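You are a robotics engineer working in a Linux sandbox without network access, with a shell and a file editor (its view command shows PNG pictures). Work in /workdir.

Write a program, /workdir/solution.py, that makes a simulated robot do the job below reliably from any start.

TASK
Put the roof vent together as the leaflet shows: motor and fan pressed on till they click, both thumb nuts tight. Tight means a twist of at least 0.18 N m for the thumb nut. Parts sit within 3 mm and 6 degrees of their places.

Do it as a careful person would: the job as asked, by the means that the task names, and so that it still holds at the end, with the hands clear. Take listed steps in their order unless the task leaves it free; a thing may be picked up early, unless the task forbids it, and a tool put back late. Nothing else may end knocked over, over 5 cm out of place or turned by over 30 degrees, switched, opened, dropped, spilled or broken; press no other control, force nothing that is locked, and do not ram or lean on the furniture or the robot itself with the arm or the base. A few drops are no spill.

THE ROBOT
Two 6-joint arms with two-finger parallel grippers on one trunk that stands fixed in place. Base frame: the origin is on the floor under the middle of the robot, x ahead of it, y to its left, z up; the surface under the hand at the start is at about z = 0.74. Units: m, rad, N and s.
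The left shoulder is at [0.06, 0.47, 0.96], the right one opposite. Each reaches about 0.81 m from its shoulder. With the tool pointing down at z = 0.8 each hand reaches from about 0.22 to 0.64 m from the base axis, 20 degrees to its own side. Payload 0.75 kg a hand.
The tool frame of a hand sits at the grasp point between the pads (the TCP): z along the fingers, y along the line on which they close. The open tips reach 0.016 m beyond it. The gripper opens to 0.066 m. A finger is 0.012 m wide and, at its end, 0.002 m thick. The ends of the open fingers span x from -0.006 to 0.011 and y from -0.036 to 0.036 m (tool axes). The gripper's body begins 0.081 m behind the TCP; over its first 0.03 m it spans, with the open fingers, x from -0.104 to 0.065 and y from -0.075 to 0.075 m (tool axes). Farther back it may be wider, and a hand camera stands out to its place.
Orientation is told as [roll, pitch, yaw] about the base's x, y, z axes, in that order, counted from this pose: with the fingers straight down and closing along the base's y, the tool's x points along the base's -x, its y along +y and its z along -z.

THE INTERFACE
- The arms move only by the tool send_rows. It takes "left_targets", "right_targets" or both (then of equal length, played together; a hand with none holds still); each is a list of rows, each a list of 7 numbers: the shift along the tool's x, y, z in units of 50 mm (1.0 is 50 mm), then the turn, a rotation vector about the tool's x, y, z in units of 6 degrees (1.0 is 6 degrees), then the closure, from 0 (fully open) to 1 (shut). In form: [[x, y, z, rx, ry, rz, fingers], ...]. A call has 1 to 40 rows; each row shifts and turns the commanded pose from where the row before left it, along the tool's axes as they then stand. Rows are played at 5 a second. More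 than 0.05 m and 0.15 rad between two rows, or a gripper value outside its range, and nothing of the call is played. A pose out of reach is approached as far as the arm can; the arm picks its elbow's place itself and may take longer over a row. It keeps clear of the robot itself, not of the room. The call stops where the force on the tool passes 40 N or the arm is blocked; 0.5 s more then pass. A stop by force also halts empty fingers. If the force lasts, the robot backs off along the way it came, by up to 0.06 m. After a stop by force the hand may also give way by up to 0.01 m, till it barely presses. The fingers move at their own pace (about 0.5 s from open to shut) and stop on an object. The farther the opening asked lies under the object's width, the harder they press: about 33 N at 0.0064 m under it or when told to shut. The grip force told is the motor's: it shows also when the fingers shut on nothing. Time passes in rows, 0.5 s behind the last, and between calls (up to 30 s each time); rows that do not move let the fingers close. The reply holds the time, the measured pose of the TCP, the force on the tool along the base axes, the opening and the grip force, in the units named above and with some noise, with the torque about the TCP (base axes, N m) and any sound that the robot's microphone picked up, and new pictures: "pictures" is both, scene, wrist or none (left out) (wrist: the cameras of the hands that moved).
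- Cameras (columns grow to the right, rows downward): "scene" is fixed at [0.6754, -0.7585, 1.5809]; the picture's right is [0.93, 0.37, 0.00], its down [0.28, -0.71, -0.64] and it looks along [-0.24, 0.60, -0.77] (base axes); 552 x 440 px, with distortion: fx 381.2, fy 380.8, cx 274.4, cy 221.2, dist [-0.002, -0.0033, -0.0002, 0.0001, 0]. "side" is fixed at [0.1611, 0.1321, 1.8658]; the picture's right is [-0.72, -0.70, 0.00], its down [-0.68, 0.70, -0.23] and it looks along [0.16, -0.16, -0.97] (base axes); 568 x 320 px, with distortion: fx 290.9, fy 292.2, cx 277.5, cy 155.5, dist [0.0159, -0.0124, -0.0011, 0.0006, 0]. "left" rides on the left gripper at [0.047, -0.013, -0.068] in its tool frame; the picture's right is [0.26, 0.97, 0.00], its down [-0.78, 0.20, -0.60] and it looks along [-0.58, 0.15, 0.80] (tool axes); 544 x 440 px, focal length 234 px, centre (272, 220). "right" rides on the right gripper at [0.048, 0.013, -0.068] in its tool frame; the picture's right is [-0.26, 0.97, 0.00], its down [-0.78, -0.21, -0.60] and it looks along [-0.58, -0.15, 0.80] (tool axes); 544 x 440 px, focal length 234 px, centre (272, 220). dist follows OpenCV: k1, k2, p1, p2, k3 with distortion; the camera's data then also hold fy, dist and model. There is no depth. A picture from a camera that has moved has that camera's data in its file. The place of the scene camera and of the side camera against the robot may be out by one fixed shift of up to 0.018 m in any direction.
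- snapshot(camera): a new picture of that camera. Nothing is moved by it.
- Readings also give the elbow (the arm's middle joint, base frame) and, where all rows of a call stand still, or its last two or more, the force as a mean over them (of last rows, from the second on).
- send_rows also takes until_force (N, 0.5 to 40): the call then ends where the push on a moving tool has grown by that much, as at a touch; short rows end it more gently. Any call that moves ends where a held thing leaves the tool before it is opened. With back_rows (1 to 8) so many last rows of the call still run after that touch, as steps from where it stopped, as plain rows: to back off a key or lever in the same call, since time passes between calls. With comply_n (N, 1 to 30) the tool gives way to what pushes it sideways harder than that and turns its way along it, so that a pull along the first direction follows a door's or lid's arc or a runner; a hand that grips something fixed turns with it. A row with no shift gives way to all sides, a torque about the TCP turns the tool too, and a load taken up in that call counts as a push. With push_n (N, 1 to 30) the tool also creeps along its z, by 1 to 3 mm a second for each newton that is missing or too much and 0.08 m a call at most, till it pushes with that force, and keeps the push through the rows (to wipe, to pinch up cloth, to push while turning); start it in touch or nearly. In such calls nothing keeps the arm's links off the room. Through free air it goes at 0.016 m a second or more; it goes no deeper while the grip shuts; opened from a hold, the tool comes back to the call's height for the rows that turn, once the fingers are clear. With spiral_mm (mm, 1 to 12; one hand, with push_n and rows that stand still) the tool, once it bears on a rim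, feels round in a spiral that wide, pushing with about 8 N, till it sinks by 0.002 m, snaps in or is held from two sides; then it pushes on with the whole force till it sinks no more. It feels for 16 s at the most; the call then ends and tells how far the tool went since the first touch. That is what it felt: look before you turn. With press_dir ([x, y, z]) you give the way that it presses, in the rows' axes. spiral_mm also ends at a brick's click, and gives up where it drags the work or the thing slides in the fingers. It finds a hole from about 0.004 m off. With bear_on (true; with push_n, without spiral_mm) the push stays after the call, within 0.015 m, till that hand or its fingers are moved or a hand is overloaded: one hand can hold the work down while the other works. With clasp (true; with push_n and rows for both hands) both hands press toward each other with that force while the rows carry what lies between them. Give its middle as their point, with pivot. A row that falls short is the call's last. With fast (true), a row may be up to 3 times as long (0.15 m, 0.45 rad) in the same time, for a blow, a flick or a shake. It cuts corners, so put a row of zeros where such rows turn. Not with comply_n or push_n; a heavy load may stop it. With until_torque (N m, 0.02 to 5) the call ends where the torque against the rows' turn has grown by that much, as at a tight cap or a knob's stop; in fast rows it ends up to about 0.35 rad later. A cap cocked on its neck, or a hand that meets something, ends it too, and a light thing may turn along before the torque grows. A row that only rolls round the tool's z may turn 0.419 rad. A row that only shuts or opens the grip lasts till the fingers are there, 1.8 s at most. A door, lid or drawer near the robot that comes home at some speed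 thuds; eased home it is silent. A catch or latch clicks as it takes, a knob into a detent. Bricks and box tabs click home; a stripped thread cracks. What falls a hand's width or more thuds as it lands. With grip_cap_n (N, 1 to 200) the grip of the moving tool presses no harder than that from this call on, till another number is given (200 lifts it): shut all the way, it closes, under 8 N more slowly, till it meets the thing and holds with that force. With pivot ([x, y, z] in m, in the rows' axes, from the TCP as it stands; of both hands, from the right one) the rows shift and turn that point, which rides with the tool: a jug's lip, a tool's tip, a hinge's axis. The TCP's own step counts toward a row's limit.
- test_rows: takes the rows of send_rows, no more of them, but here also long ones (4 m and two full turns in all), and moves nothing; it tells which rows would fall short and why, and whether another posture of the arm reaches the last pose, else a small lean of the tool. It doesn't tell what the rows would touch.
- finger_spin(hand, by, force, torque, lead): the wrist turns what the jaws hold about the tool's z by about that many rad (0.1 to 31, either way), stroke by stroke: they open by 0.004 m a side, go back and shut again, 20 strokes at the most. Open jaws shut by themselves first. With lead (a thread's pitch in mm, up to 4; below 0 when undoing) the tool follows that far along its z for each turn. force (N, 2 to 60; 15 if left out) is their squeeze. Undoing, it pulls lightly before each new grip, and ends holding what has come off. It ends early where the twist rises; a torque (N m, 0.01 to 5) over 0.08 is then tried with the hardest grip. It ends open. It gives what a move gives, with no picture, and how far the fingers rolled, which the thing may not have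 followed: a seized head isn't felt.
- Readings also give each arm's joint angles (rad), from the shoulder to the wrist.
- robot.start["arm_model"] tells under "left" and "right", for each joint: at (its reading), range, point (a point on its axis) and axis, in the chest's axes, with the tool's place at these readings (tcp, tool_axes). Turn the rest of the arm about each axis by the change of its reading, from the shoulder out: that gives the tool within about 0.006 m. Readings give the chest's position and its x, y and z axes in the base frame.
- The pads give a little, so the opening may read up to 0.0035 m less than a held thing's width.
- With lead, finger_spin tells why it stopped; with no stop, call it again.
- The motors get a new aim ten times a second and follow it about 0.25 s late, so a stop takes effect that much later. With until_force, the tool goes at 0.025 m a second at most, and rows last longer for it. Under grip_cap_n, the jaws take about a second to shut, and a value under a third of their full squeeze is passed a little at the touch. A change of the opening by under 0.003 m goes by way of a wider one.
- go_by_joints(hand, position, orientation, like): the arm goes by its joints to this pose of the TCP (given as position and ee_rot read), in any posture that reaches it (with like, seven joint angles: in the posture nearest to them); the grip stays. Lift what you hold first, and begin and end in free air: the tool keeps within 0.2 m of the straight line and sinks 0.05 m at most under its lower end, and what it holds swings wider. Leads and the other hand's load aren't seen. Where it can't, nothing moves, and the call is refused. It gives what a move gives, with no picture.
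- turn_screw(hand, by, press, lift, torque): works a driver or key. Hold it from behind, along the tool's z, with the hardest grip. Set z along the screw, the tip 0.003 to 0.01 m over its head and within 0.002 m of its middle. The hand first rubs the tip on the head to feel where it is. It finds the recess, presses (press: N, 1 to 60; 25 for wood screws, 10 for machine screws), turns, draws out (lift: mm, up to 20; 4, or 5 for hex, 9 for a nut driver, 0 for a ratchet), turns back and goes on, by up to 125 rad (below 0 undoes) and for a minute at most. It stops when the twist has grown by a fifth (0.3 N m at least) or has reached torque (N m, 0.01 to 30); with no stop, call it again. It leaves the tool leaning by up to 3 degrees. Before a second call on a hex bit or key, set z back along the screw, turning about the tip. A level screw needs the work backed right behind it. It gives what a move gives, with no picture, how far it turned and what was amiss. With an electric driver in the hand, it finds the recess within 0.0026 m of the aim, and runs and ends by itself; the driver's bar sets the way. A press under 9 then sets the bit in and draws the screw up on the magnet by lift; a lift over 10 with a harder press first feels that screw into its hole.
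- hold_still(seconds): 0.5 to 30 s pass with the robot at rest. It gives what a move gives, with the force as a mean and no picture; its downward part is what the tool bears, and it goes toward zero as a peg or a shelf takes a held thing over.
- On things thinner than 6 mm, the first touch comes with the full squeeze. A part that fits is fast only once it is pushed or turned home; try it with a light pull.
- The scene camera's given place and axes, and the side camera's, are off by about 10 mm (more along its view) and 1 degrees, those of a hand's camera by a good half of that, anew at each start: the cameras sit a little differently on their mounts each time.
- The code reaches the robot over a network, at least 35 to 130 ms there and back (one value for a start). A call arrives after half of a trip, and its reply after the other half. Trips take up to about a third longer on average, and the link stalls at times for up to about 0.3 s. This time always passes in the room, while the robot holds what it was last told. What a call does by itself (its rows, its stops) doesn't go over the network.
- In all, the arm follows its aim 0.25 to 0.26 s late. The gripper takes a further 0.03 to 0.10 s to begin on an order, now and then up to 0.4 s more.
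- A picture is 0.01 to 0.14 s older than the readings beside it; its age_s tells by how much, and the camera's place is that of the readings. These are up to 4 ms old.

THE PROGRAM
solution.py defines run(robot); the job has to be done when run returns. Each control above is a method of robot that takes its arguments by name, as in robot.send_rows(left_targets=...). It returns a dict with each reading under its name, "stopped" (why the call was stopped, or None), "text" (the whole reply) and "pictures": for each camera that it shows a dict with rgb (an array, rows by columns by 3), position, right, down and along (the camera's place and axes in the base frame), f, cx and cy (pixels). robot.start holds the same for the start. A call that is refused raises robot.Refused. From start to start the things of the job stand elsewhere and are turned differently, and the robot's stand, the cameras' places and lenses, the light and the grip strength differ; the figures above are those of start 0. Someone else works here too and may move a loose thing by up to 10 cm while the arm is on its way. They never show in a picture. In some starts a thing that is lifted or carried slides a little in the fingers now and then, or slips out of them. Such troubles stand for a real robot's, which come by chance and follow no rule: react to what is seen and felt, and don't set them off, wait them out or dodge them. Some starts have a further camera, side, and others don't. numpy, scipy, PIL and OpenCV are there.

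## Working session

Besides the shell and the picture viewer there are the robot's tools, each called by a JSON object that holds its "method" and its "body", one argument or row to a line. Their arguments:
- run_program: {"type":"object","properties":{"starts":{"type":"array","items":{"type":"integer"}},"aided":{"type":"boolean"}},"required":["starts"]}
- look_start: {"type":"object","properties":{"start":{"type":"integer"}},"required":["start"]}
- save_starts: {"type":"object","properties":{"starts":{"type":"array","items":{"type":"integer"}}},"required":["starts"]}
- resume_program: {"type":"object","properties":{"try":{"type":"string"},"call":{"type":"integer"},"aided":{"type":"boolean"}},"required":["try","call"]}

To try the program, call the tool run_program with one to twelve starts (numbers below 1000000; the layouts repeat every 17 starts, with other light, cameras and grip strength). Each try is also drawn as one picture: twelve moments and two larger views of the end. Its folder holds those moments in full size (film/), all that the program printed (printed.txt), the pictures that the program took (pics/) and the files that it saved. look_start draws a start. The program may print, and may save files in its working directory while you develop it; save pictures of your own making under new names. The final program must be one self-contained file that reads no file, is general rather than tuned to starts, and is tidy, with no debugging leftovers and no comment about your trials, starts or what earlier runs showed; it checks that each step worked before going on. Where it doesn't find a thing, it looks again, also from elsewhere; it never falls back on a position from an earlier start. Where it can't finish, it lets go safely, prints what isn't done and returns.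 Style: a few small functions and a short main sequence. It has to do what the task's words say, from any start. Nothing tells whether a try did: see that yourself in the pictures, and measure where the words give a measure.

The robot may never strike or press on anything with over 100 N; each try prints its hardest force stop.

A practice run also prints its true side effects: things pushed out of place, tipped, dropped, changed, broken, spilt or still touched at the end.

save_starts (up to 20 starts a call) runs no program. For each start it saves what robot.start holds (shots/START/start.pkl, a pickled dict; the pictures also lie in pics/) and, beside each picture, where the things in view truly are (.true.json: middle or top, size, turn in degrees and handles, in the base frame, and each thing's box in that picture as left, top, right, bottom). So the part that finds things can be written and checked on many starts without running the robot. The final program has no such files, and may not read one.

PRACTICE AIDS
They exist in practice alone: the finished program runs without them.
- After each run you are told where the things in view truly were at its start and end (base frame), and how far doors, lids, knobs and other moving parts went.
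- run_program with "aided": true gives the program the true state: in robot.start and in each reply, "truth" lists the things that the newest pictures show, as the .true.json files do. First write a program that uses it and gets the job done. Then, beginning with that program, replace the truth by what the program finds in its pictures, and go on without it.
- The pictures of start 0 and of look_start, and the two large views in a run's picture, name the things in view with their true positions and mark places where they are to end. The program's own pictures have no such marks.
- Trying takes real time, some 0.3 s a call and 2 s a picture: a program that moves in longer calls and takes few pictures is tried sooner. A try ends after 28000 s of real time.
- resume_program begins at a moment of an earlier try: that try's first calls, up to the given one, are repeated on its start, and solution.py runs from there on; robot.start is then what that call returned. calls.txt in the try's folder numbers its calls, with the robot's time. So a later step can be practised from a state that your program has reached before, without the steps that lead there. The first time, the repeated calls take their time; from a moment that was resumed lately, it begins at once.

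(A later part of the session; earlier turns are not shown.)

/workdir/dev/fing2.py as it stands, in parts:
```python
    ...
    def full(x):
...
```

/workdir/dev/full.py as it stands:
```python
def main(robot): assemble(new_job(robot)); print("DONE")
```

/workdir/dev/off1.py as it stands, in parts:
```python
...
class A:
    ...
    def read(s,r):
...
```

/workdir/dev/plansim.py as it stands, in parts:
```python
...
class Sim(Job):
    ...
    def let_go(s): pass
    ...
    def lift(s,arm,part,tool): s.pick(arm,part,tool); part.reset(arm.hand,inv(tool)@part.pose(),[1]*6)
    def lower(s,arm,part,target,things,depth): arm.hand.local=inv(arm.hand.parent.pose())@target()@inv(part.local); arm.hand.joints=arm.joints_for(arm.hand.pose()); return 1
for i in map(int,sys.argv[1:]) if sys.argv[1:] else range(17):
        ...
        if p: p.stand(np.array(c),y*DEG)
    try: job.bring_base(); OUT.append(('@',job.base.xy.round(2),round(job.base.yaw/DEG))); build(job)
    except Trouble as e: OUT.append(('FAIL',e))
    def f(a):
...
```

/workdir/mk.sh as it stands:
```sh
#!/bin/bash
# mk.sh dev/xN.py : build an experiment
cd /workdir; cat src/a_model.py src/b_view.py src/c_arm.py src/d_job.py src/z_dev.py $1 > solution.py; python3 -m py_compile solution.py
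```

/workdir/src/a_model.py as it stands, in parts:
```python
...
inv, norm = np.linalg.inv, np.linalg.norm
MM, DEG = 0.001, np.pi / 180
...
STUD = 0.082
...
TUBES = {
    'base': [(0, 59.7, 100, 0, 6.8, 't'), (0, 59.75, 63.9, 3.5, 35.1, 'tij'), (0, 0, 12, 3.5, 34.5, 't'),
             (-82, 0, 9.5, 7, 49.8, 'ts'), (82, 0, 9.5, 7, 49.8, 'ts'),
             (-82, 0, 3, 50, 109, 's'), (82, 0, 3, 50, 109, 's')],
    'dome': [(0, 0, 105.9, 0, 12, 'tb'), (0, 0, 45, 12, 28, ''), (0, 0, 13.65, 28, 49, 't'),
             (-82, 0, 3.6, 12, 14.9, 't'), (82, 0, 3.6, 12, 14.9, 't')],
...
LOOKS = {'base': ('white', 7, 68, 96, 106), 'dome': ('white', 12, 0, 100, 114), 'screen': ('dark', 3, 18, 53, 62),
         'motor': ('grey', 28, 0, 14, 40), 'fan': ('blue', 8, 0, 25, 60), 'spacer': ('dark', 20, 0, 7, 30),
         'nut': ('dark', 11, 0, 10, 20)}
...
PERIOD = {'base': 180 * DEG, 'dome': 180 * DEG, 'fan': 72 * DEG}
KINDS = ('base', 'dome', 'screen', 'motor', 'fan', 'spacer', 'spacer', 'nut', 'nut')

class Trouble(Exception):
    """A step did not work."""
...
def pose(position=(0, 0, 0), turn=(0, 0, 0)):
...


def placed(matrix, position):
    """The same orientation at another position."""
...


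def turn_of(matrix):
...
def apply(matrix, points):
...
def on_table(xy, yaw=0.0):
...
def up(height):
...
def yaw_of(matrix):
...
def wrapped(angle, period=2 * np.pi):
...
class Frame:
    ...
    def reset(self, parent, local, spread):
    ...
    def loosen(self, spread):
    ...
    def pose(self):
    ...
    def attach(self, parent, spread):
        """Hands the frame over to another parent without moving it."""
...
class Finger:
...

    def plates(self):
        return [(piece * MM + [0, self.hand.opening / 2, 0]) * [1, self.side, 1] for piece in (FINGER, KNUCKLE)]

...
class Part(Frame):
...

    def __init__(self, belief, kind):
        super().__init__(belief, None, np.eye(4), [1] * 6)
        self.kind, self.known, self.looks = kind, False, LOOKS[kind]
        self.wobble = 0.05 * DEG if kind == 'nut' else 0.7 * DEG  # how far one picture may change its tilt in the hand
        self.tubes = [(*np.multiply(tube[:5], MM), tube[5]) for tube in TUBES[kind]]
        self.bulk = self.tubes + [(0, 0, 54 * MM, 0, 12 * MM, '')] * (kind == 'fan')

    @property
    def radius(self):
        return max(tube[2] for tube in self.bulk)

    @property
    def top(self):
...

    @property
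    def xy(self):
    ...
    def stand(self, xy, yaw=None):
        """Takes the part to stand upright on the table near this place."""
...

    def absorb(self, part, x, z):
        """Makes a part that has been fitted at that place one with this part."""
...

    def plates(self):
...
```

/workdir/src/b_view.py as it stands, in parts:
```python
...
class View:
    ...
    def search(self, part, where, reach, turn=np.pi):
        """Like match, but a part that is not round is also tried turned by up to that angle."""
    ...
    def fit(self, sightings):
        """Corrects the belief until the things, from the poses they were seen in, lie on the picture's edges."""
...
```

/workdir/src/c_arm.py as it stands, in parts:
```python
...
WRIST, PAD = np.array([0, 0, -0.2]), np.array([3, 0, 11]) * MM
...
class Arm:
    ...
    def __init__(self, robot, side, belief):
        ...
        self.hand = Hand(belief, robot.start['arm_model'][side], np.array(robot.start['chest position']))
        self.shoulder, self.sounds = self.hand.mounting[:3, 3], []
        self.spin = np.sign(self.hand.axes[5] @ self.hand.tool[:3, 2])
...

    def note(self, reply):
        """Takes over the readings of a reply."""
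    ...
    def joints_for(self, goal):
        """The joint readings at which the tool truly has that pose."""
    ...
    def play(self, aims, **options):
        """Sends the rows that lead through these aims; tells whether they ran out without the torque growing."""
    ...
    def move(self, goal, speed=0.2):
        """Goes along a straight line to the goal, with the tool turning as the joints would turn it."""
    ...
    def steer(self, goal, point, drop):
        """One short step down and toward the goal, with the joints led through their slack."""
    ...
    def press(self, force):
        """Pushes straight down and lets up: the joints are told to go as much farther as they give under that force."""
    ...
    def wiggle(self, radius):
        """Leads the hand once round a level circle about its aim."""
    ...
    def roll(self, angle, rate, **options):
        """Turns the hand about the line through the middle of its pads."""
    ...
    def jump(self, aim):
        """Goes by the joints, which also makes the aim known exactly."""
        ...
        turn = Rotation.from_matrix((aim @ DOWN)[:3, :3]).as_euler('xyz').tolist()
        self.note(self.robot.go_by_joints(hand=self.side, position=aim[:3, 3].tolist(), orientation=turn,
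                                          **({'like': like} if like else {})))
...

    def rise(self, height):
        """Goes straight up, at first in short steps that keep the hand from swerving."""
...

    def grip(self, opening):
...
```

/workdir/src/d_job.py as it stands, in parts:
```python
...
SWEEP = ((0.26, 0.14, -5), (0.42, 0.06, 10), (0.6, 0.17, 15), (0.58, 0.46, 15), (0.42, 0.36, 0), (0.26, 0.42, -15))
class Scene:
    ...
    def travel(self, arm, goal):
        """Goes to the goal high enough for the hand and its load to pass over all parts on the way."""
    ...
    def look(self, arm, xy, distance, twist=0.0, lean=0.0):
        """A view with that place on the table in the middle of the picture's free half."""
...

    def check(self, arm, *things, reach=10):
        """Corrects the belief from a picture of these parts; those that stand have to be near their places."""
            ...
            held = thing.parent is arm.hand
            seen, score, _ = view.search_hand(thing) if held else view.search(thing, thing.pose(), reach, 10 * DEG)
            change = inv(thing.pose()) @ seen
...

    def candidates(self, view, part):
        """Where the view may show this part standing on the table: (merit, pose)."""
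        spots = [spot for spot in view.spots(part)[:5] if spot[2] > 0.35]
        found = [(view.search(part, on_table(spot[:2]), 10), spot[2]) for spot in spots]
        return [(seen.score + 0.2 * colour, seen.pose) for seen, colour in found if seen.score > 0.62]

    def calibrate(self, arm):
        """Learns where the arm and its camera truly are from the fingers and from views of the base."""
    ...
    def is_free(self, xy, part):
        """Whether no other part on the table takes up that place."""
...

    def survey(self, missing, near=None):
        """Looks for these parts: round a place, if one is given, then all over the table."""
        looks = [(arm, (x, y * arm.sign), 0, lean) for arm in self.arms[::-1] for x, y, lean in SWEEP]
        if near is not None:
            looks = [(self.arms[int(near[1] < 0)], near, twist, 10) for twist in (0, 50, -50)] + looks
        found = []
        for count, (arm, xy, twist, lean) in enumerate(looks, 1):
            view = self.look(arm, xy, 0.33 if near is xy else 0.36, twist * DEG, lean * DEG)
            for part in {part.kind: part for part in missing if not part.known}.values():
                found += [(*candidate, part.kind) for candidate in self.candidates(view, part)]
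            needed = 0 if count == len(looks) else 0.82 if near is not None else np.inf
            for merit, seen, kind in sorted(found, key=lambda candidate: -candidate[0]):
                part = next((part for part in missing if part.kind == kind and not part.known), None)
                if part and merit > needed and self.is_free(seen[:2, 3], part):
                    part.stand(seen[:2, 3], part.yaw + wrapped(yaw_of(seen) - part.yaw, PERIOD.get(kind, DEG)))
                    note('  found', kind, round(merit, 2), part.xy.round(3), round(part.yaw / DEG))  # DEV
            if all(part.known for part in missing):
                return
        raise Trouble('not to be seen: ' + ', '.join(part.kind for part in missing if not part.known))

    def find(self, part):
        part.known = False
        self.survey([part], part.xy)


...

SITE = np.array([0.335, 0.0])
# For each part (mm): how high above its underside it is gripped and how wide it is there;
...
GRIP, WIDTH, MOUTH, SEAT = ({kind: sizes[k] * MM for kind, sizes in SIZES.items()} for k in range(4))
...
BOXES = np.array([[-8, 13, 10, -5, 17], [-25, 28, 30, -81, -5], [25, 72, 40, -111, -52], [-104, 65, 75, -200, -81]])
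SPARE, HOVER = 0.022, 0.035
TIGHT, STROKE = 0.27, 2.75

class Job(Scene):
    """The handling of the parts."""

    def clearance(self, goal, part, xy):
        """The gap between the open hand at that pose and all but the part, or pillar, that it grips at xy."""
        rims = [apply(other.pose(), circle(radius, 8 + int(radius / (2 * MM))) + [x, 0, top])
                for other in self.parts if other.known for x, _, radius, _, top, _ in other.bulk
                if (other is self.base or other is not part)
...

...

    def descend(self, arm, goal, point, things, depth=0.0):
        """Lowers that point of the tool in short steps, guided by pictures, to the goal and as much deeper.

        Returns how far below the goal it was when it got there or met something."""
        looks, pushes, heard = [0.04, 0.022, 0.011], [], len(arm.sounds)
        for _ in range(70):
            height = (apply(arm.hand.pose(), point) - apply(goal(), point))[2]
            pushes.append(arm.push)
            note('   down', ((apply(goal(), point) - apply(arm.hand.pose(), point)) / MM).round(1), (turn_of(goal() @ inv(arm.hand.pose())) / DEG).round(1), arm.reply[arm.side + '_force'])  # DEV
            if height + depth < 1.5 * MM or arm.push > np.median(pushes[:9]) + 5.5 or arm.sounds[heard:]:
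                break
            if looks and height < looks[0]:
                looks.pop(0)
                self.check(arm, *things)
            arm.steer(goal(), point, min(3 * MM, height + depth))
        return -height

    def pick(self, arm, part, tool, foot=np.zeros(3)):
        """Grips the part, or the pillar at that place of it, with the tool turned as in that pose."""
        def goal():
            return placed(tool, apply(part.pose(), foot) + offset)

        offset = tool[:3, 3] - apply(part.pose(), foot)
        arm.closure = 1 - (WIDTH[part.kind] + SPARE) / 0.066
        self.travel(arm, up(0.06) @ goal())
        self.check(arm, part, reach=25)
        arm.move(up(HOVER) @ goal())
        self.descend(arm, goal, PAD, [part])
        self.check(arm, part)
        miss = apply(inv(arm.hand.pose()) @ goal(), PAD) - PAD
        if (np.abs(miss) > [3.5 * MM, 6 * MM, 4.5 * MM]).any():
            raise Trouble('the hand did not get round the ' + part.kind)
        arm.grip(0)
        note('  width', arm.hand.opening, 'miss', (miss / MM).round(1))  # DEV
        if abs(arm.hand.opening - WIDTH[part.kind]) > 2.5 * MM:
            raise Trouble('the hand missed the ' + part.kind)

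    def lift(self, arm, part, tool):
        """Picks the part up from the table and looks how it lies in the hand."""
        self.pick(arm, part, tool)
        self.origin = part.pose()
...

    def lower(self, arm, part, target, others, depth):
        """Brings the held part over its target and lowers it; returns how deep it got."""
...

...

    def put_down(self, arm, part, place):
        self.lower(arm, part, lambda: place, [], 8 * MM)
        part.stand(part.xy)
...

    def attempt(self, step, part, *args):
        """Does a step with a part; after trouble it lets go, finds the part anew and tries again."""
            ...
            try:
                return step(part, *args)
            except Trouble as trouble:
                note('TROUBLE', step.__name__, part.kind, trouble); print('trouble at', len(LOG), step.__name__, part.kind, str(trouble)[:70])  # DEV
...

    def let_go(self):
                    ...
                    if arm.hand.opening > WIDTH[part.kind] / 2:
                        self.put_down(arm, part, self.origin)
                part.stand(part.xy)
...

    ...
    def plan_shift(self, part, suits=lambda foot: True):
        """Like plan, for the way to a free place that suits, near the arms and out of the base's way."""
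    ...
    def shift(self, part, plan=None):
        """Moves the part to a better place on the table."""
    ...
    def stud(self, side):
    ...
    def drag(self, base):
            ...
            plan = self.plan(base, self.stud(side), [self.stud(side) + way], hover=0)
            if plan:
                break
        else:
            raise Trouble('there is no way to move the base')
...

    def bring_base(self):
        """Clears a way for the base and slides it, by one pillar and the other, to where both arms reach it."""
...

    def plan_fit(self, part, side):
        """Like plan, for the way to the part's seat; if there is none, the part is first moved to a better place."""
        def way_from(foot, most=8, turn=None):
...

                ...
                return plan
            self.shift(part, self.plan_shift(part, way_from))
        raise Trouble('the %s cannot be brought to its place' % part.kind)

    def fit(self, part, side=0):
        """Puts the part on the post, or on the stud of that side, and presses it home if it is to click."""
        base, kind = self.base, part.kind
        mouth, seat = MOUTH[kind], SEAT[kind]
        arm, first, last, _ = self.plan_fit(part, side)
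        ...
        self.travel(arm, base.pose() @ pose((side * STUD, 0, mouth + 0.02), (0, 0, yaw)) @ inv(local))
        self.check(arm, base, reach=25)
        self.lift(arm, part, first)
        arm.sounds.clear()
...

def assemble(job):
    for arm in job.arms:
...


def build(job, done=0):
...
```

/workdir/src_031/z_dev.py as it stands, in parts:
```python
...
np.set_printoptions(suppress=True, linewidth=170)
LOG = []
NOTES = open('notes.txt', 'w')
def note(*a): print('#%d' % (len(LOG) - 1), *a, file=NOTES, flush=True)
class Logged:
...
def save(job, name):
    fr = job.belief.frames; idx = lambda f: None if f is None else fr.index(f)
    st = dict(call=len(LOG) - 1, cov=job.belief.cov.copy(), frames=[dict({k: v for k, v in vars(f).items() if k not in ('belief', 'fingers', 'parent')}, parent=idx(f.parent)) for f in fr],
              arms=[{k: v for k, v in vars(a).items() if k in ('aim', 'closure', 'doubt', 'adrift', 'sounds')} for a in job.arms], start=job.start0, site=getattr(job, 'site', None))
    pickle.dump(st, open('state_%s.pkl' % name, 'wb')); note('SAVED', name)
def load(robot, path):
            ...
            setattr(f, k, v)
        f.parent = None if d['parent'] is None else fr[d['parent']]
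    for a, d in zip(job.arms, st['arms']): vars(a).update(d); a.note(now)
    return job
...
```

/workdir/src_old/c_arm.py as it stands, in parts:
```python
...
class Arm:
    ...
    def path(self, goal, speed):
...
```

```bash
cd /workdir; d=$(ls -d runs/032*); grep -E 'BENCH|FIT|send_rows|Error' $d/notes.txt | sed 's/, /,/g' | cut -c1-230
```

```text
#2 FIT right 20.0
#59 BENCH 0 wiggle 0 (0.8,0.8,-9.4 F10) [([0.344,0.091,0.848],0)] ([0.326,0.011,0.795],-102.0)
#94 BENCH 1 wiggle 1.5 (-1.6,-2.1,-9.0 F7) [([0.341,0.085,0.848],0)] ([0.323,0.005,0.795],-103.0)
#129 BENCH 2 wiggle 1.5 (0.9,0.3,-9.1 F9) [([0.341,0.084,0.848],0)] ([0.322,0.005,0.795],-103.0)
#162 BENCH 3 wiggle 2.2 (0.0,2.3,-2.2 F8) (-1.3,0.2,-8.9 F1) [([0.34,0.082,0.848],0)] ([0.32,0.002,0.794],-104.0)
#196 BENCH 4 wiggle 1.5 (-1.3,-0.6,-9.1 F9) [([0.337,0.078,0.848],0)] ([0.317,-0.002,0.795],-104.0)
#230 BENCH 5 wiggle 0 (0.2,0.1,-5.8 F7) [([0.337,0.075,0.848],0)] ([0.316,-0.005,0.794],-105.0)
#263 BENCH 6 wiggle 1.5 (-1.8,2.5,-1.1 F8) (0.5,-0.3,-6.0 F1) [([0.337,0.073,0.851],2)] ([0.315,-0.005,0.794],-105.0)
#296 BENCH 7 wiggle 1.5 (0.9,-0.0,-9.2 F11) [([0.336,0.07,0.848],0)] ([0.314,-0.009,0.795],-105.0)
#330 BENCH 8 wiggle 2.2 (1.7,5.0,-9.3 F12) [([0.337,0.074,0.849],1)] ([0.311,-0.005,0.796],-108.0)
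#363 BENCH 9 wiggle 1.5 (-0.1,1.2,-9.0 F8) [([0.336,0.076,0.848],0)] ([0.312,-0.003,0.794],-107.0)
#397 BENCH 10 wiggle 0 (-0.3,0.5,-9.2 F8) [([0.336,0.077,0.848],0)] ([0.313,-0.002,0.795],-106.0)
#432 BENCH 11 wiggle 1.5 (-1.8,2.2,-8.6 F8) [([0.334,0.078,0.849],1)] ([0.312,-0.001,0.795],-106.0)
#466 BENCH 12 spiral 1.5 (-0.0,-0.8,-9.2 F9) [([0.335,0.077,0.848],0)] ([0.313,-0.002,0.795],-106.0)
#496 send_rows the right tool went since the first touch: [0.0009,0.0015,-0.0069] | stopped in row 3 (right hand): it sank and bears again,or is held from two sides; the commanded pose is now the measured one
#497 BENCH 13 spiral 2.2 (1.4,2.6,-1.9 F8) (2.2,4.2,-8.7 F3) [([0.337,0.08,0.849],1)] ([0.313,0.0,0.797],-107.0)
#530 BENCH 14 spiral 1.5 (-1.0,0.1,-9.4 F10) [([0.334,0.076,0.848],0)] ([0.311,-0.002,0.795],-106.0)
#565 BENCH 15 spiral 0 (0.4,1.2,-9.5 F10) [([0.333,0.075,0.848],0)] ([0.309,-0.004,0.795],-107.0)
#600 BENCH 16 spiral 1.5 (-0.7,1.8,-9.5 F6) [([0.332,0.073,0.848],0)] ([0.308,-0.005,0.795],-107.0)
#635 BENCH 17 spiral 1.5 (-1.2,-0.3,-9.3 F6) [([0.329,0.071,0.848],0)] ([0.305,-0.008,0.794],-107.0)
#668 send_rows the right tool went since the first touch: [-0.0002,-0.0006,-0.0068] | stopped in row 3 (right hand): it sank and bears again,or is held from two sides; the commanded pose is now the measured one
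#669 BENCH 18 spiral 2.2 (2.7,4.0,-2.2 F10) (2.3,3.3,-9.0 F1) [([0.331,0.074,0.848],0)] ([0.304,-0.003,0.795],-109.0)
#699 BENCH 19 spiral 1.5 (-0.7,2.0,-6.4 F6) [([0.33,0.074,0.849],1)] ([0.303,-0.004,0.795],-109.0)
```

```bash
cd /workdir; python3 - <<'E'
import pickle,numpy as np
for run,a,b,s in (('031_start3',1784,1797,'right'),('031_start8',2404,2418,'right')):
    L=pickle.load(open('runs/%s/log.pkl'%run,'rb'))
    for k in range(a,b):
        r=L[k][2]; t=r.get('truth') or []
        print(k,round(r[s+'_joint angles'][6]*57.3),r[s+'_ft_torque'][2],r[s+'_grip_width'],r[s+'_finger_force'],[(x['centre'][:2],x['yaw']) for x in t if x['name'].endswith('base')],[x['yaw'] for x in t if x['name'].endswith('nut')])
E
```

```text
1784 -37 0.08 0.0269 31.6 [([0.325, 0.014], -108.0)] [-145.0, 54.0]
1785 3 0.05 0.0269 32.1 [([0.325, 0.014], -108.0)] [-145.0, 13.0]
1786 42 0.09 0.0269 31.2 [([0.325, 0.014], -108.0)] [-145.0, -26.0]
1787 82 0.08 0.0269 32.0 [([0.325, 0.014], -108.0)] [-145.0, -66.0]
1788 122 0.22 0.0269 32.0 [([0.325, 0.014], -108.0)] [-145.0, -106.0]
1789 125 0.27 0.0269 31.9 [([0.325, 0.014], -108.0)] [-145.0, -109.0]
1790 127 0.29 0.0269 32.1 [([0.325, 0.014], -108.0)] [-145.0, -111.0]
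1791 131 0.33 0.0269 32.1 [([0.325, 0.014], -108.0)] [-145.0, -115.0]
1792 134 0.35 0.0269 32.3 [([0.325, 0.014], -108.0)] [-145.0, -117.0]
1793 136 0.32 0.0269 32.0 [([0.325, 0.014], -108.0)] [-145.0, -118.0]
1794 140 0.24 0.0265 31.8 [([0.325, 0.014], -108.0)] [-145.0, -118.0]
1795 143 0.17 0.0264 31.5 [([0.325, 0.014], -108.0)] [-145.0, -118.0]
1796 146 0.26 0.0264 32.0 [([0.325, 0.014], -108.0)] [-145.0, -118.0]
2404 -118 0.06 0.0269 32.8 [([0.348, 0.01], 111.0)] [62.0, -18.0]
2405 -78 0.06 0.0269 32.9 [([0.348, 0.01], 111.0)] [62.0, -58.0]
2406 -37 0.07 0.0269 33.1 [([0.348, 0.01], 111.0)] [62.0, -98.0]
2407 2 0.1 0.0269 33.0 [([0.348, 0.01], 111.0)] [62.0, -138.0]
2408 42 0.08 0.0269 33.3 [([0.348, 0.01], 111.0)] [62.0, -178.0]
2409 83 0.06 0.0269 32.8 [([0.348, 0.01], 111.0)] [62.0, 142.0]
2410 122 0.25 0.0269 33.5 [([0.348, 0.01], 111.0)] [62.0, 102.0]
2411 126 0.25 0.0269 33.2 [([0.348, 0.01], 111.0)] [62.0, 99.0]
2412 128 0.27 0.0269 32.6 [([0.348, 0.01], 111.0)] [62.0, 97.0]
2413 131 0.34 0.0269 33.3 [([0.348, 0.01], 111.0)] [62.0, 95.0]
2414 134 0.25 0.0266 33.4 [([0.348, 0.01], 111.0)] [62.0, 95.0]
2415 138 0.19 0.0266 32.9 [([0.348, 0.01], 111.0)] [62.0, 95.0]
2416 140 0.23 0.0262 33.0 [([0.348, 0.01], 111.0)] [62.0, 95.0]
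2417 143 0.3 0.0262 32.6 [([0.348, 0.01], 111.0)] [62.0, 94.0]
```

```bash
cd /workdir; cat > dev/ed.py <<'E'
A,B,C,D='src/a_model.py','src/b_view.py','src/c_arm.py','src/d_job.py'
def rep(f,a,b,n=1):
    s=open(f).read(); assert s.count(a)>=1,(f,a); assert n==0 or s.count(a)==n,(a,s.count(a)); open(f,'w').write(s.replace(a,b))
def between(f,a,b,new):
    s=open(f).read(); i=s.index(a); j=s.index(b,i) if b else len(s); open(f,'w').write(s[:i]+new+s[j:])
E
python3 - <<'E'
import sys; sys.path.insert(0,'dev'); from ed import *
between(A,"        self.tubes = [(*np.multiply","    @property\n    def radius",'''        self.own, self.fitted = [(*np.multiply(tube[:5], MM), tube[5]) for tube in TUBES[kind]], []

    @property
    def tubes(self):
        return self.own + [(part.local[0, 3] + x, bore, radius, part.local[2, 3] + bottom, part.local[2, 3] + top, shown)
                           for part in self.fitted for x, bore, radius, bottom, top, shown in part.bulk]

    @property
    def bulk(self):
        return self.tubes + [(0, 0, 54 * MM, 0, 12 * MM, '')] * (self.kind == 'fan')

''')
between(A,"    def absorb(self","    def plates(self):\n        count",'''    def absorb(self, part):
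        """From now on the fitted part is seen as a piece of this one."""
        part.known = False
        self.fitted.append(part)
        if part.kind == 'dome':
            self.looks = ('white', part.looks[1] + part.local[2, 3] / MM, *part.looks[2:])

''')
rep(C,"self.shoulder, self.sounds = self.hand.mounting[:3, 3], []","self.shoulder, self.sounds, self.idle = self.hand.mounting[:3, 3], [], []")
between(C,"        self.note(self.robot.go_by_joints","    def rise(",'''        with contextlib.suppress(self.robot.Refused):
            self.note(self.robot.go_by_joints(hand=self.side, position=aim[:3, 3].tolist(), orientation=turn,
                                              **({'like': like} if like else {})))
            self.aim, self.adrift = aim, False

''')
rep(D,"view.search(part, on_table(spot[:2]), 10)","view.search(part, on_table(spot[:2], part.yaw), 10)")
between(D,"    def survey(self","    def find(self",'''    def survey(self, missing, near=None):
        """Looks for these parts: round a place, if one is given, then all over the table, up to three times."""
        looks = [(arm, (x, y * arm.sign), 0.36, twist, lean)
                 for twist in (0, 35, -35) for arm in self.arms[::-1] for x, y, lean in SWEEP]
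        if near is not None:
            looks = [(self.arms[int(near[1] < 0)], near, 0.33, twist, 10) for twist in (0, 50, -50)] + looks
        found = []
        while not all(part.known for part in missing):
            if not looks:
                raise Trouble('not to be seen: ' + ', '.join(part.kind for part in missing if not part.known))
            arm, xy, distance, twist, lean = looks.pop(0)
            view = self.look(arm, xy, distance, twist * DEG, lean * DEG)
            for part in {part.kind: part for part in missing if not part.known}.values():
                found += [(*candidate, part.kind) for candidate in self.candidates(view, part)]
            swept = len(looks) in (0, 2 * len(SWEEP), 4 * len(SWEEP))
            needed = 0 if swept else np.inf if near is None else 0.82
            for merit, seen, kind in sorted(found, key=lambda candidate: -candidate[0]):
                part = next((part for part in missing if part.kind == kind and not part.known), None)
                if part and merit > needed and self.is_free(seen[:2, 3], part):
                    part.stand(seen[:2, 3], part.yaw + wrapped(yaw_of(seen) - part.yaw, PERIOD.get(kind, DEG)))
                    note('  found', kind, round(merit, 2), part.xy.round(3), round(part.yaw / DEG))  # DEV

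''')
rep(D,"def check(self, arm, *things, reach=10):","def check(self, arm, *things):")
rep(D,"view.search(thing, thing.pose(), reach, 10 * DEG)","view.search(thing, thing.pose(), 22, 10 * DEG)")
rep(D,"SITE = np.array([0.335, 0.0])","SITE = np.array([0.345, 0.0])")
rep(D,"TIGHT, STROKE = 0.27, 2.75","# The twist that is aimed at and the least that will do (N m), how far the wrist turns each way, and the thread.\nFIRM, TIGHT, STROKE = 0.27, 0.21, 2.75\nPITCH, NUT_HOME = 1 * MM, 95 * MM")
between(D,"    def descend(self","    def lower(self",'''    def descend(self, arm, goal, point, things, depth=0.0):
        """Lowers that point of the tool in short steps, guided by pictures, to the goal and as much deeper.

        Stopped well short of that depth, it feels round for a way on. Returns how far below the goal it got."""
        next_look, wiggles, pushes, heard = np.inf, [2.5 * MM, 3.5 * MM], [], len(arm.sounds)
        for _ in range(70):
            height = (apply(arm.hand.pose(), point) - apply(goal(), point))[2]
            pushes.append(arm.push)
            stopped = arm.push > np.median(pushes[:9]) + 5.5
            note('   down', ((apply(goal(), point) - apply(arm.hand.pose(), point)) / MM).round(1), (turn_of(goal() @ inv(arm.hand.pose())) / DEG).round(1), arm.reply[arm.side + '_force'])  # DEV
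            if stopped and wiggles and depth > 0.012 and 11.5 * MM - depth < height < 4 * MM and not arm.sounds[heard:]:
                note('  wiggle', round(-height / MM, 1))  # DEV
                arm.wiggle(wiggles.pop(0))
                continue
            if height + depth < 1.5 * MM or stopped or arm.sounds[heard:]:
                break
            if 6 * MM < height < next_look:
                next_look = 0.6 * height
                self.check(arm, *things)
            arm.steer(goal(), point, min(3 * MM, height + depth))
        return -height

    def close_on(self, arm, part, goal):
        """Lowers the open hand round the part and shuts it."""
        seen_as = part if part.known else self.base
        self.descend(arm, goal, PAD, [seen_as])
        self.check(arm, seen_as)
        for count in range(8):
            miss = apply(inv(arm.hand.pose()) @ goal(), PAD) - PAD
            if (np.abs(miss) < np.array([1.5, 2.5, 2.5]) * MM * (1 + count / 7)).all():
                break
            arm.steer(goal(), PAD, np.clip(miss[2], -3 * MM, 3 * MM))
        else:
            raise Trouble('the hand did not get round the ' + part.kind)
        arm.grip(0)
        note('  width', arm.hand.opening, 'miss', (miss / MM).round(1), count)  # DEV
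        if abs(arm.hand.opening - WIDTH[part.kind]) > 2.5 * MM:
            raise Trouble('the hand missed the ' + part.kind)

    def pick(self, arm, part, tool, foot=np.zeros(3)):
        """Grips the part, or the pillar at that place of it, with the tool turned as in that pose."""
        def goal():
            return placed(tool, apply(part.pose(), foot) + offset)

        offset = tool[:3, 3] - apply(part.pose(), foot)
        arm.closure = 1 - (WIDTH[part.kind] + SPARE) / 0.066
        self.travel(arm, up(0.06) @ goal())
        self.check(arm, part if part.known else self.base)
        arm.move(up(HOVER) @ goal())
        self.close_on(arm, part, goal)

    def lift(self, arm, part, tool):
        """Picks the part up and looks how it lies in the hand."""
        self.pick(arm, part, tool)
        if part.parent is None:
            part.origin = part.pose()
        part.attach(arm.hand, [MM] * 3 + [2 * part.wobble] * 3)
        self.check(arm, part)
        arm.rise(0.035)
        note('  held', (part.local[:3, 3] / MM).round(1), (part.local[:2, 2] / DEG).round(1))  # DEV

    def release(self, arm, part):
        arm.play([up(4 * MM) @ arm.aim])
        arm.grip(WIDTH[part.kind] + SPARE)
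        arm.rise(0.045)

''')
rep(D,"self.put_down(arm, part, self.origin)","self.put_down(arm, part, part.origin)")
rep(A,"self.kind, self.known, self.looks = kind, False, LOOKS[kind]","self.kind, self.known, self.looks, self.origin = kind, False, LOOKS[kind], None")
rep(D,"            except Trouble as trouble:","            except (Trouble, self.robot.Refused) as trouble:")
rep(D,"self.plan_shift(part, way_from))","self.plan_shift(part, lambda foot: way_from(foot + [0.02, 0, 0])))")
between(D,"        self.check(arm, base, reach=25)\n        self.lift","def assemble",'''        self.check(arm, base)
        self.lift(arm, part, first)
        heard = len(arm.sounds)
        for count in range(4):
            aside = 0.8 * MM * np.sqrt(count) * np.array([np.cos(2.4 * count), np.sin(2.4 * count)])
            place = pose((side * STUD + aside[0], aside[1], mouth), (0, 0, yaw))
            depth = self.lower(arm, part, lambda: base.pose() @ place, [base] * (kind != 'dome'), mouth - seat + 8 * MM)
            note('  depth', round(depth / MM, 1), 'of', round((mouth - seat) / MM), [t for t in true_of(self.robot, kind) if t[0][2] > .755], true_of(self.robot, 'base'))  # DEV
            if 'snap' in arm.sounds[heard:] or abs(mouth - depth - seat) < 4 * MM:
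                break
            arm.rise(max(depth, 0) + 0.025)
        else:
            raise Trouble('the %s would not go on' % kind)
        part.reset(base, pose((side * STUD, 0, seat), (0, 0, yaw_of(inv(base.pose()) @ part.pose()))),
                   [MM] * 3 + [0.5 * DEG] * 3)
        if kind in ('motor', 'fan'):
            self.click(arm, part, heard)
        self.release(arm, part)
        if arm.sounds[heard:][-1:] == ['pop']:
            raise Trouble('the %s came loose again' % kind)
        base.absorb(part)

    def click(self, arm, part, heard):
        """Presses the held part, harder each time, until it clicks."""
        for force in range(4, 33, 4):
            if arm.sounds[heard:][-1:] == ['snap']:
                return
            arm.press(force)
        raise Trouble('the %s did not click' % part.kind)

    def tighten(self, nut):
        """Runs the nut down stroke by stroke until it holds against the twist asked, also from a fresh grip."""
        def goal():
            return placed(tool, nut.pose()[:3, 3] + [0, 0, GRIP['nut']]) @ pose(-PAD)

        arm = min(self.arms, key=lambda arm: norm(nut.pose()[:3, 3] - arm.shoulder))
        tool = arm.tool(nut.pose()[:3, 3])
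        tool = tool @ pose(turn=(0, 0, -STROKE - arm.spin * arm.joints_for(tool)[5]))
        self.pick(arm, nut, goal())
        twists = [self.stroke(arm, nut, 0)]
        while len(twists) < 2 or min(twists[-2:]) < TIGHT:
            if len(twists) > 13 or nut.local[2, 3] < NUT_HOME - 3 * MM:
                raise Trouble('a nut does not get tight')
            arm.grip(WIDTH['nut'] + 0.016)
            self.base.loosen([2 * MM, 2 * MM, 0, 0, 0, 1.5 * DEG])
            arm.move(up(0.01) @ goal(), roll=True)
            self.close_on(arm, nut, goal)
            twists.append(self.stroke(arm, nut, twists[-1]))
        self.release(arm, nut)
        if nut.local[2, 3] > NUT_HOME + 2.5 * MM or 'crack' in arm.sounds:
            raise Trouble('a nut binds or is stripped')

    def stroke(self, arm, nut, before):
        """Turns the held nut till it is firm or the wrist is at its end; returns the twist that it bore."""
        strains, wary = [], before > 0.1
        while len(strains) < 20 and max(strains, default=0) < FIRM and abs(arm.hand.opening - WIDTH['nut']) < 2.5 * MM:
            start = arm.spin * arm.hand.joints[5]
            free_run = (nut.local[2, 3] - NUT_HOME - 0.4 * MM) / PITCH * 2 * np.pi
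            if start > STROKE - 0.05:
                break
            if wary or strains or free_run < 0.25:
                arm.roll(min(3 * DEG if strains or before > 0.1 else 12 * DEG, STROKE - start), 0.06)
            elif arm.roll(min(1.9, free_run, STROKE - start), 0.07, until_torque=0.15):
                arm.idle.append(arm.twist)
            else:
                wary = True
            nut.local = up(-PITCH * (arm.spin * arm.hand.joints[5] - start) / (2 * np.pi)) @ nut.local
            strain = arm.twist - np.median(arm.idle or [0.15])
            if strain > 0.09 or strains and strain > 0.04:
                strains.append(strain)
            note('   roll', round(arm.hand.joints[5] / DEG), round(arm.twist, 2), arm.hand.opening, arm.reply[arm.side + '_force'])  # DEV
        note('  stroke', np.round(strains[-3:], 2), round(np.median(arm.idle or [0]), 3), round(nut.local[2, 3] / MM, 1), true_of(self.robot, 'nut'), true_of(self.robot, 'base'))  # DEV
        return max(strains, default=0)


''')
rep(D,"arm.move(up(0.01) @ goal(), roll=True)","arm.move(up(0.01) @ goal())")
E
grep -n "reach=" src/d_job.py
```

```text
(no output)
```

```bash
cd /workdir; python3 - <<'E'
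import sys; sys.path.insert(0,'dev'); from ed import *
rep(A,"KINDS = ('base', 'dome', 'screen', 'motor', 'fan', 'spacer', 'spacer', 'nut', 'nut')","# The parts in the leaflet's order.\nKINDS = ('base', 'screen', 'motor', 'fan', 'spacer', 'spacer', 'dome', 'nut', 'nut')")
rep(D,"SPARE, HOVER = 0.022, 0.035","# How much wider than a part the hand opens, where its short steps begin, and how far past a seat it may feel.\nSPARE, HOVER, OVER = 0.022, 0.035, 0.008")
rep(D,"if stopped and wiggles and depth > 0.012 and 11.5 * MM - depth < height < 4 * MM and not arm.sounds[heard:]:","if stopped and wiggles and OVER - depth < height - 3.5 * MM < 0 and not arm.sounds[heard:]:")
rep(D,"self.lower(arm, part, lambda: place, [], 8 * MM)","self.lower(arm, part, lambda: place, [], OVER)")
rep(D,"mouth - seat + 8 * MM)","mouth - seat + OVER)")
rep(D,'''    """The handling of the parts."""
''','''    """The handling of the parts."""

    def __init__(self, robot):
        super().__init__(robot)
        self.site, self.tight = SITE, []
''')
rep(D,"def attempt(self, step, part, *args):","def attempt(self, step, part):")
rep(D,"return step(part, *args)","return step(part)")
rep(D,"    def plan_fit(self, part, side):",'''    def side_for(self, part):
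        """Where on the base the part goes: 0 is the post; of a pair, the left one takes the left stud."""
        for twin in self.parts:
            if twin.kind == part.kind and twin is not part:
                away = -twin.local[0, 3] if twin in self.base.fitted else np.sin(self.base.yaw) * (part.xy - twin.xy)[1]
                return 1 if away > 0 else -1
        return 0

    def plan_fit(self, part, side):''')
rep(D,'''    def fit(self, part, side=0):
        """Puts the part on the post, or on the stud of that side, and presses it home if it is to click."""
        base, kind = self.base, part.kind
''','''    def fit(self, part):
        """Puts the part on its post or stud, feels that it is seated, and presses it home if it is to click."""
        base, kind, side = self.base, part.kind, self.side_for(part)
''')
rep(D,'''        self.release(arm, nut)
        if nut.local[2, 3] > NUT_HOME + 2.5 * MM or 'crack' in arm.sounds:
            raise Trouble('a nut binds or is stripped')
''','''        self.release(arm, nut)
        if nut.local[2, 3] < NUT_HOME + 2.5 * MM and 'crack' not in arm.sounds:
            self.tight.append(nut)
''')
between(D,"    def stroke(self",None,'''    def stroke(self, arm, nut, before):
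        """Turns the held nut till it is firm or the wrist is at its end; returns the twist that it bore."""
        strains, careful = [], 4 * (before > 0.09)
        while len(strains) < 20 and abs(arm.hand.opening - WIDTH['nut']) < 2.5 * MM:
            start = arm.spin * arm.hand.joints[5]
            free_run = (nut.local[2, 3] - NUT_HOME - 0.4 * MM) / PITCH * 2 * np.pi
            if start > STROKE - 0.05:
                break
            if careful or free_run < 0.25:
                arm.roll(min(3 * DEG if careful else 12 * DEG, STROKE - start), 0.06)
                careful = max(careful - 1, 0)
            elif arm.roll(min(1.9, free_run, STROKE - start), 0.07, until_torque=0.15):
                arm.idle.append(arm.twist)
            else:
                careful = 8
            nut.local = up(-PITCH * (arm.spin * arm.hand.joints[5] - start) / (2 * np.pi)) @ nut.local
            strain = arm.twist - np.median(arm.idle or [0.15])
            note('   roll', round(arm.hand.joints[5] / DEG), round(arm.twist, 2), arm.hand.opening, arm.reply[arm.side + '_force'])  # DEV
            if strain > FIRM:
                return strain
            if strain > 0.09:
                strains, careful = strains + [strain], 4
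        return np.percentile(strains or [0], 75)

    # ---- beginning and end

    def get_ready(self):
        """Finds all parts and brings the base to where it can be worked on."""
        for arm in self.arms:
            arm.jump(arm.rest)
        for arm in self.arms:
            self.calibrate(arm)
        self.survey(self.parts[1:])
        save(self, 'survey')  # DEV
        self.bring_base()
        save(self, 'base')  # DEV

    def withdraw(self):
        with contextlib.suppress(Trouble, self.robot.Refused):
            self.let_go()
            for arm in self.arms:
                self.travel(arm, arm.rest)

    def left_to_do(self):
        return (['fit the ' + part.kind for part in self.parts[1:] if part not in self.base.fitted]
                + ['tighten a nut' for part in self.parts if part.kind == 'nut' and part not in self.tight])


def run(robot):
    job = Job(robot)
    job.start0 = robot.start  # DEV
    try:
        job.get_ready()
        for part in job.parts[1:]:
            job.attempt(job.fit, part)
            save(job, 'step%d' % len(job.base.fitted))  # DEV
        for nut in job.parts[-2:]:
            job.attempt(job.tighten, nut)
    except (Trouble, robot.Refused) as trouble:
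        print('Stopped:', trouble)
    job.withdraw()
    print('Not done: ' + ', '.join(job.left_to_do()) if job.left_to_do() else 'The vent is put together.')
''')
rep(D,"            twists.append(self.stroke(arm, nut, twists[-1]))\n","            twists.append(self.stroke(arm, nut, twists[-1]))\n            note('  stroke', np.round(twists[-1], 2), round(np.median(arm.idle or [0]), 3), round(nut.local[2, 3] / MM, 1), true_of(self.robot, 'nut'), true_of(self.robot, 'base'))  # DEV\n")
rep(D,'''            if plan:
                return plan
            self.shift(part, self.plan_shift(''','''            if plan:
                return plan
            self.shift(part, self.plan_shift(''')
Z='src/z_dev.py'
rep(Z,"LOG = []\n","LOG = []\nfinal_run = run\n")
rep(Z,"if k not in ('belief', 'fingers', 'parent')}, parent=idx(f.parent))","if k not in ('belief', 'fingers', 'parent', 'fitted')}, parent=idx(f.parent), fitted=[idx(p) for p in getattr(f, 'fitted', [])])")
rep(Z,"('aim', 'closure', 'doubt', 'adrift', 'sounds')","('aim', 'closure', 'doubt', 'adrift', 'sounds', 'idle')")
rep(Z,"        f.parent = None if d['parent'] is None else fr[d['parent']]\n","        f.parent = None if d['parent'] is None else fr[d['parent']]; f.fitted = [fr[i] for i in d['fitted']]\n")
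open(Z,'a').write('''def build(job):
    for part in job.parts[1:]:
        if part not in job.base.fitted: job.attempt(job.fit, part); save(job, 'step%d' % len(job.base.fitted))
    for nut in job.parts[-2:]: job.attempt(job.tighten, nut)
    job.withdraw(); print('left', job.left_to_do())
''')
open('dev/full.py','w').write('def main(robot): final_run(robot)\n')
P='dev/plansim.py'
rep(P,"build(job)","[job.attempt(job.fit,p) for p in job.parts[1:]]; [job.tighten(p) for p in job.parts[-2:]]")
rep(P,"arm.joints_for(arm.hand.pose()); return 1","arm.joints_for(arm.hand.pose()); return depth-OVER")
E
python3 dev/plansim.py | grep -v '^trouble' | cut -c1-200; ./mk.sh dev/full.py
```

```text
0 S:nut>29,18l0 Dl8 Dr4 Dl0 @[0.36 0.  ]-77 scL0 moL0 faL0 spR0 spR20 doR4 nuR0 nuL0 T0.9 T0.86 1s
1 S:mot>31,-20r0 S:spa>29,18l0 S:spa>29,-30r0 Dl20 Dr8 S:scr>41,24l0 Dl0 @[0.38 0.01]-67 scL0 moR0 faL0 spL0 spR0 doR16 nuR0 nuR20 T0.94 T0.86 1s
2 S:nut>29,-18r0 S:mot>31,22l0 Dl0 S:nut>39,-18r16 Dr8 Dl0 @[0.36 0.  ]99 scL0 moL0 faL0 spR0 S:spa>29,18r36 spL0 doR0 nuR0 nuR20 T0.89 T0.86 6s
3 S:nut>29,-18r0 S:spa>29,20l0 Dr0 Dl0 @[ 0.36 -0.  ]-89 scL0 moL4 faL0 spL0 spR0 doR0 nuR20 nuR0 T0.87 T0.87 1s
4 S:spa>29,18l0 S:nut>29,-16r0 Dl8 Dr8 Dl0 @[0.37 0.  ]-71 scL0 moL0 faL0 spL0 spR0 doR24 nuR0 nuR20 T0.92 T0.86 1s
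5 S:mot>31,24l0 S:nut>35,-22r0 Dl40 Dl16 Dl0 @[0.35 0.  ]-89 scL0 moL0 faL0 spR0 spL0 doR0 nuR20 nuR0 T0.86 T0.86 1s
6 S:nut>29,20l0 S:nut>33,28l0 Dl0 Dr12 Dl0 @[0.37 0.  ]-75 scL0 moL0 faL0 spR20 spR24 doR4 nuL24 nuL0 T0.91 T0.86 1s
7 S:nut>29,-16r-8 S:spa>29,24l0 Dr0 @[ 0.37 -0.01]69 scL0 moL0 faL0 spL0 spL24 doR4 nuR24 nuR0 T0.93 T0.86 2s
8 S:spa>29,22l0 S:mot>31,32l0 Dr44 Dr16 Dr0 @[ 0.31 -0.01]115 S:scr>51,12l12 scL0 moL0 faL0 spL20 spL0 doR0 nuR8 nuR0 T0.82 T0.86 2s
9 S:mot>29,18l0 S:spa>29,-18r0 Dl8 Dr0 @[ 0.37 -0.  ]-110 scL0 moL0 faL0 spR0 spR24 doR4 nuR0 nuR24 T0.86 T0.93 1s
10 S:spa>29,18l0 Dr20 Dl0 Dr0 @[ 0.34 -0.  ]92 S:scr>55,28l4 scL0 moL0 faL0 spL0 spR0 doR0 nuR16 nuR0 T0.85 T0.86 2s
11 S:spa>29,-18r0 S:nut>37,-20r0 S:mot>29,18l0 Dl40 Dl16 Dl0 @[0.31 0.01]58 S:scr>55,32l12 scL0 moL0 faL0 spR0 spR20 doR0 nuR0 nuR20 T0.83 T0.87 2s
12 S:nut>29,-18r0 S:dom>53,-22r12 S:nut>29,22l0 S:spa>35,26l0 Dl0 Dl0 Dr0 @[0.38 0.01]-118 scL0 moL0 faL0 spR0 spL0 doR8 nuL0 nuR0 T0.94 T0.88 1s
13 S:mot>29,18l0 S:spa>29,-18r0 S:spa>37,18l0 S:nut>45,16l0 Dr36 Dl24 Dl0 @[0.34 0.  ]-95 scL0 moL0 faL0 spR0 spL0 doR0 nuR0 nuL0 T0.84 T0.86 1s
14 S:nut>29,18l8 S:mot>29,-18r0 S:nut>29,26l0 Dl0 Dr4 @[0.37 0.01]-93 scL0 moR0 faL0 spR0 spL0 doR8 nuL20 nuL0 T0.89 T0.88 2s
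15 S:spa>29,-22r0 Dl0 @[0.38 0.  ]111 scL0 moL0 faL0 spR0 spL0 doR8 nuR20 nuR0 T0.87 T0.94 1s
16 S:mot>31,20l0 S:nut>29,-18r0 S:spa>29,-28r0 Dl16 Dr4 Dl0 @[0.37 0.  ]-72 scL0 moL0 faL0 spR20 spR0 doR16 nuR20 nuR0 T0.86 T0.92 1s
```

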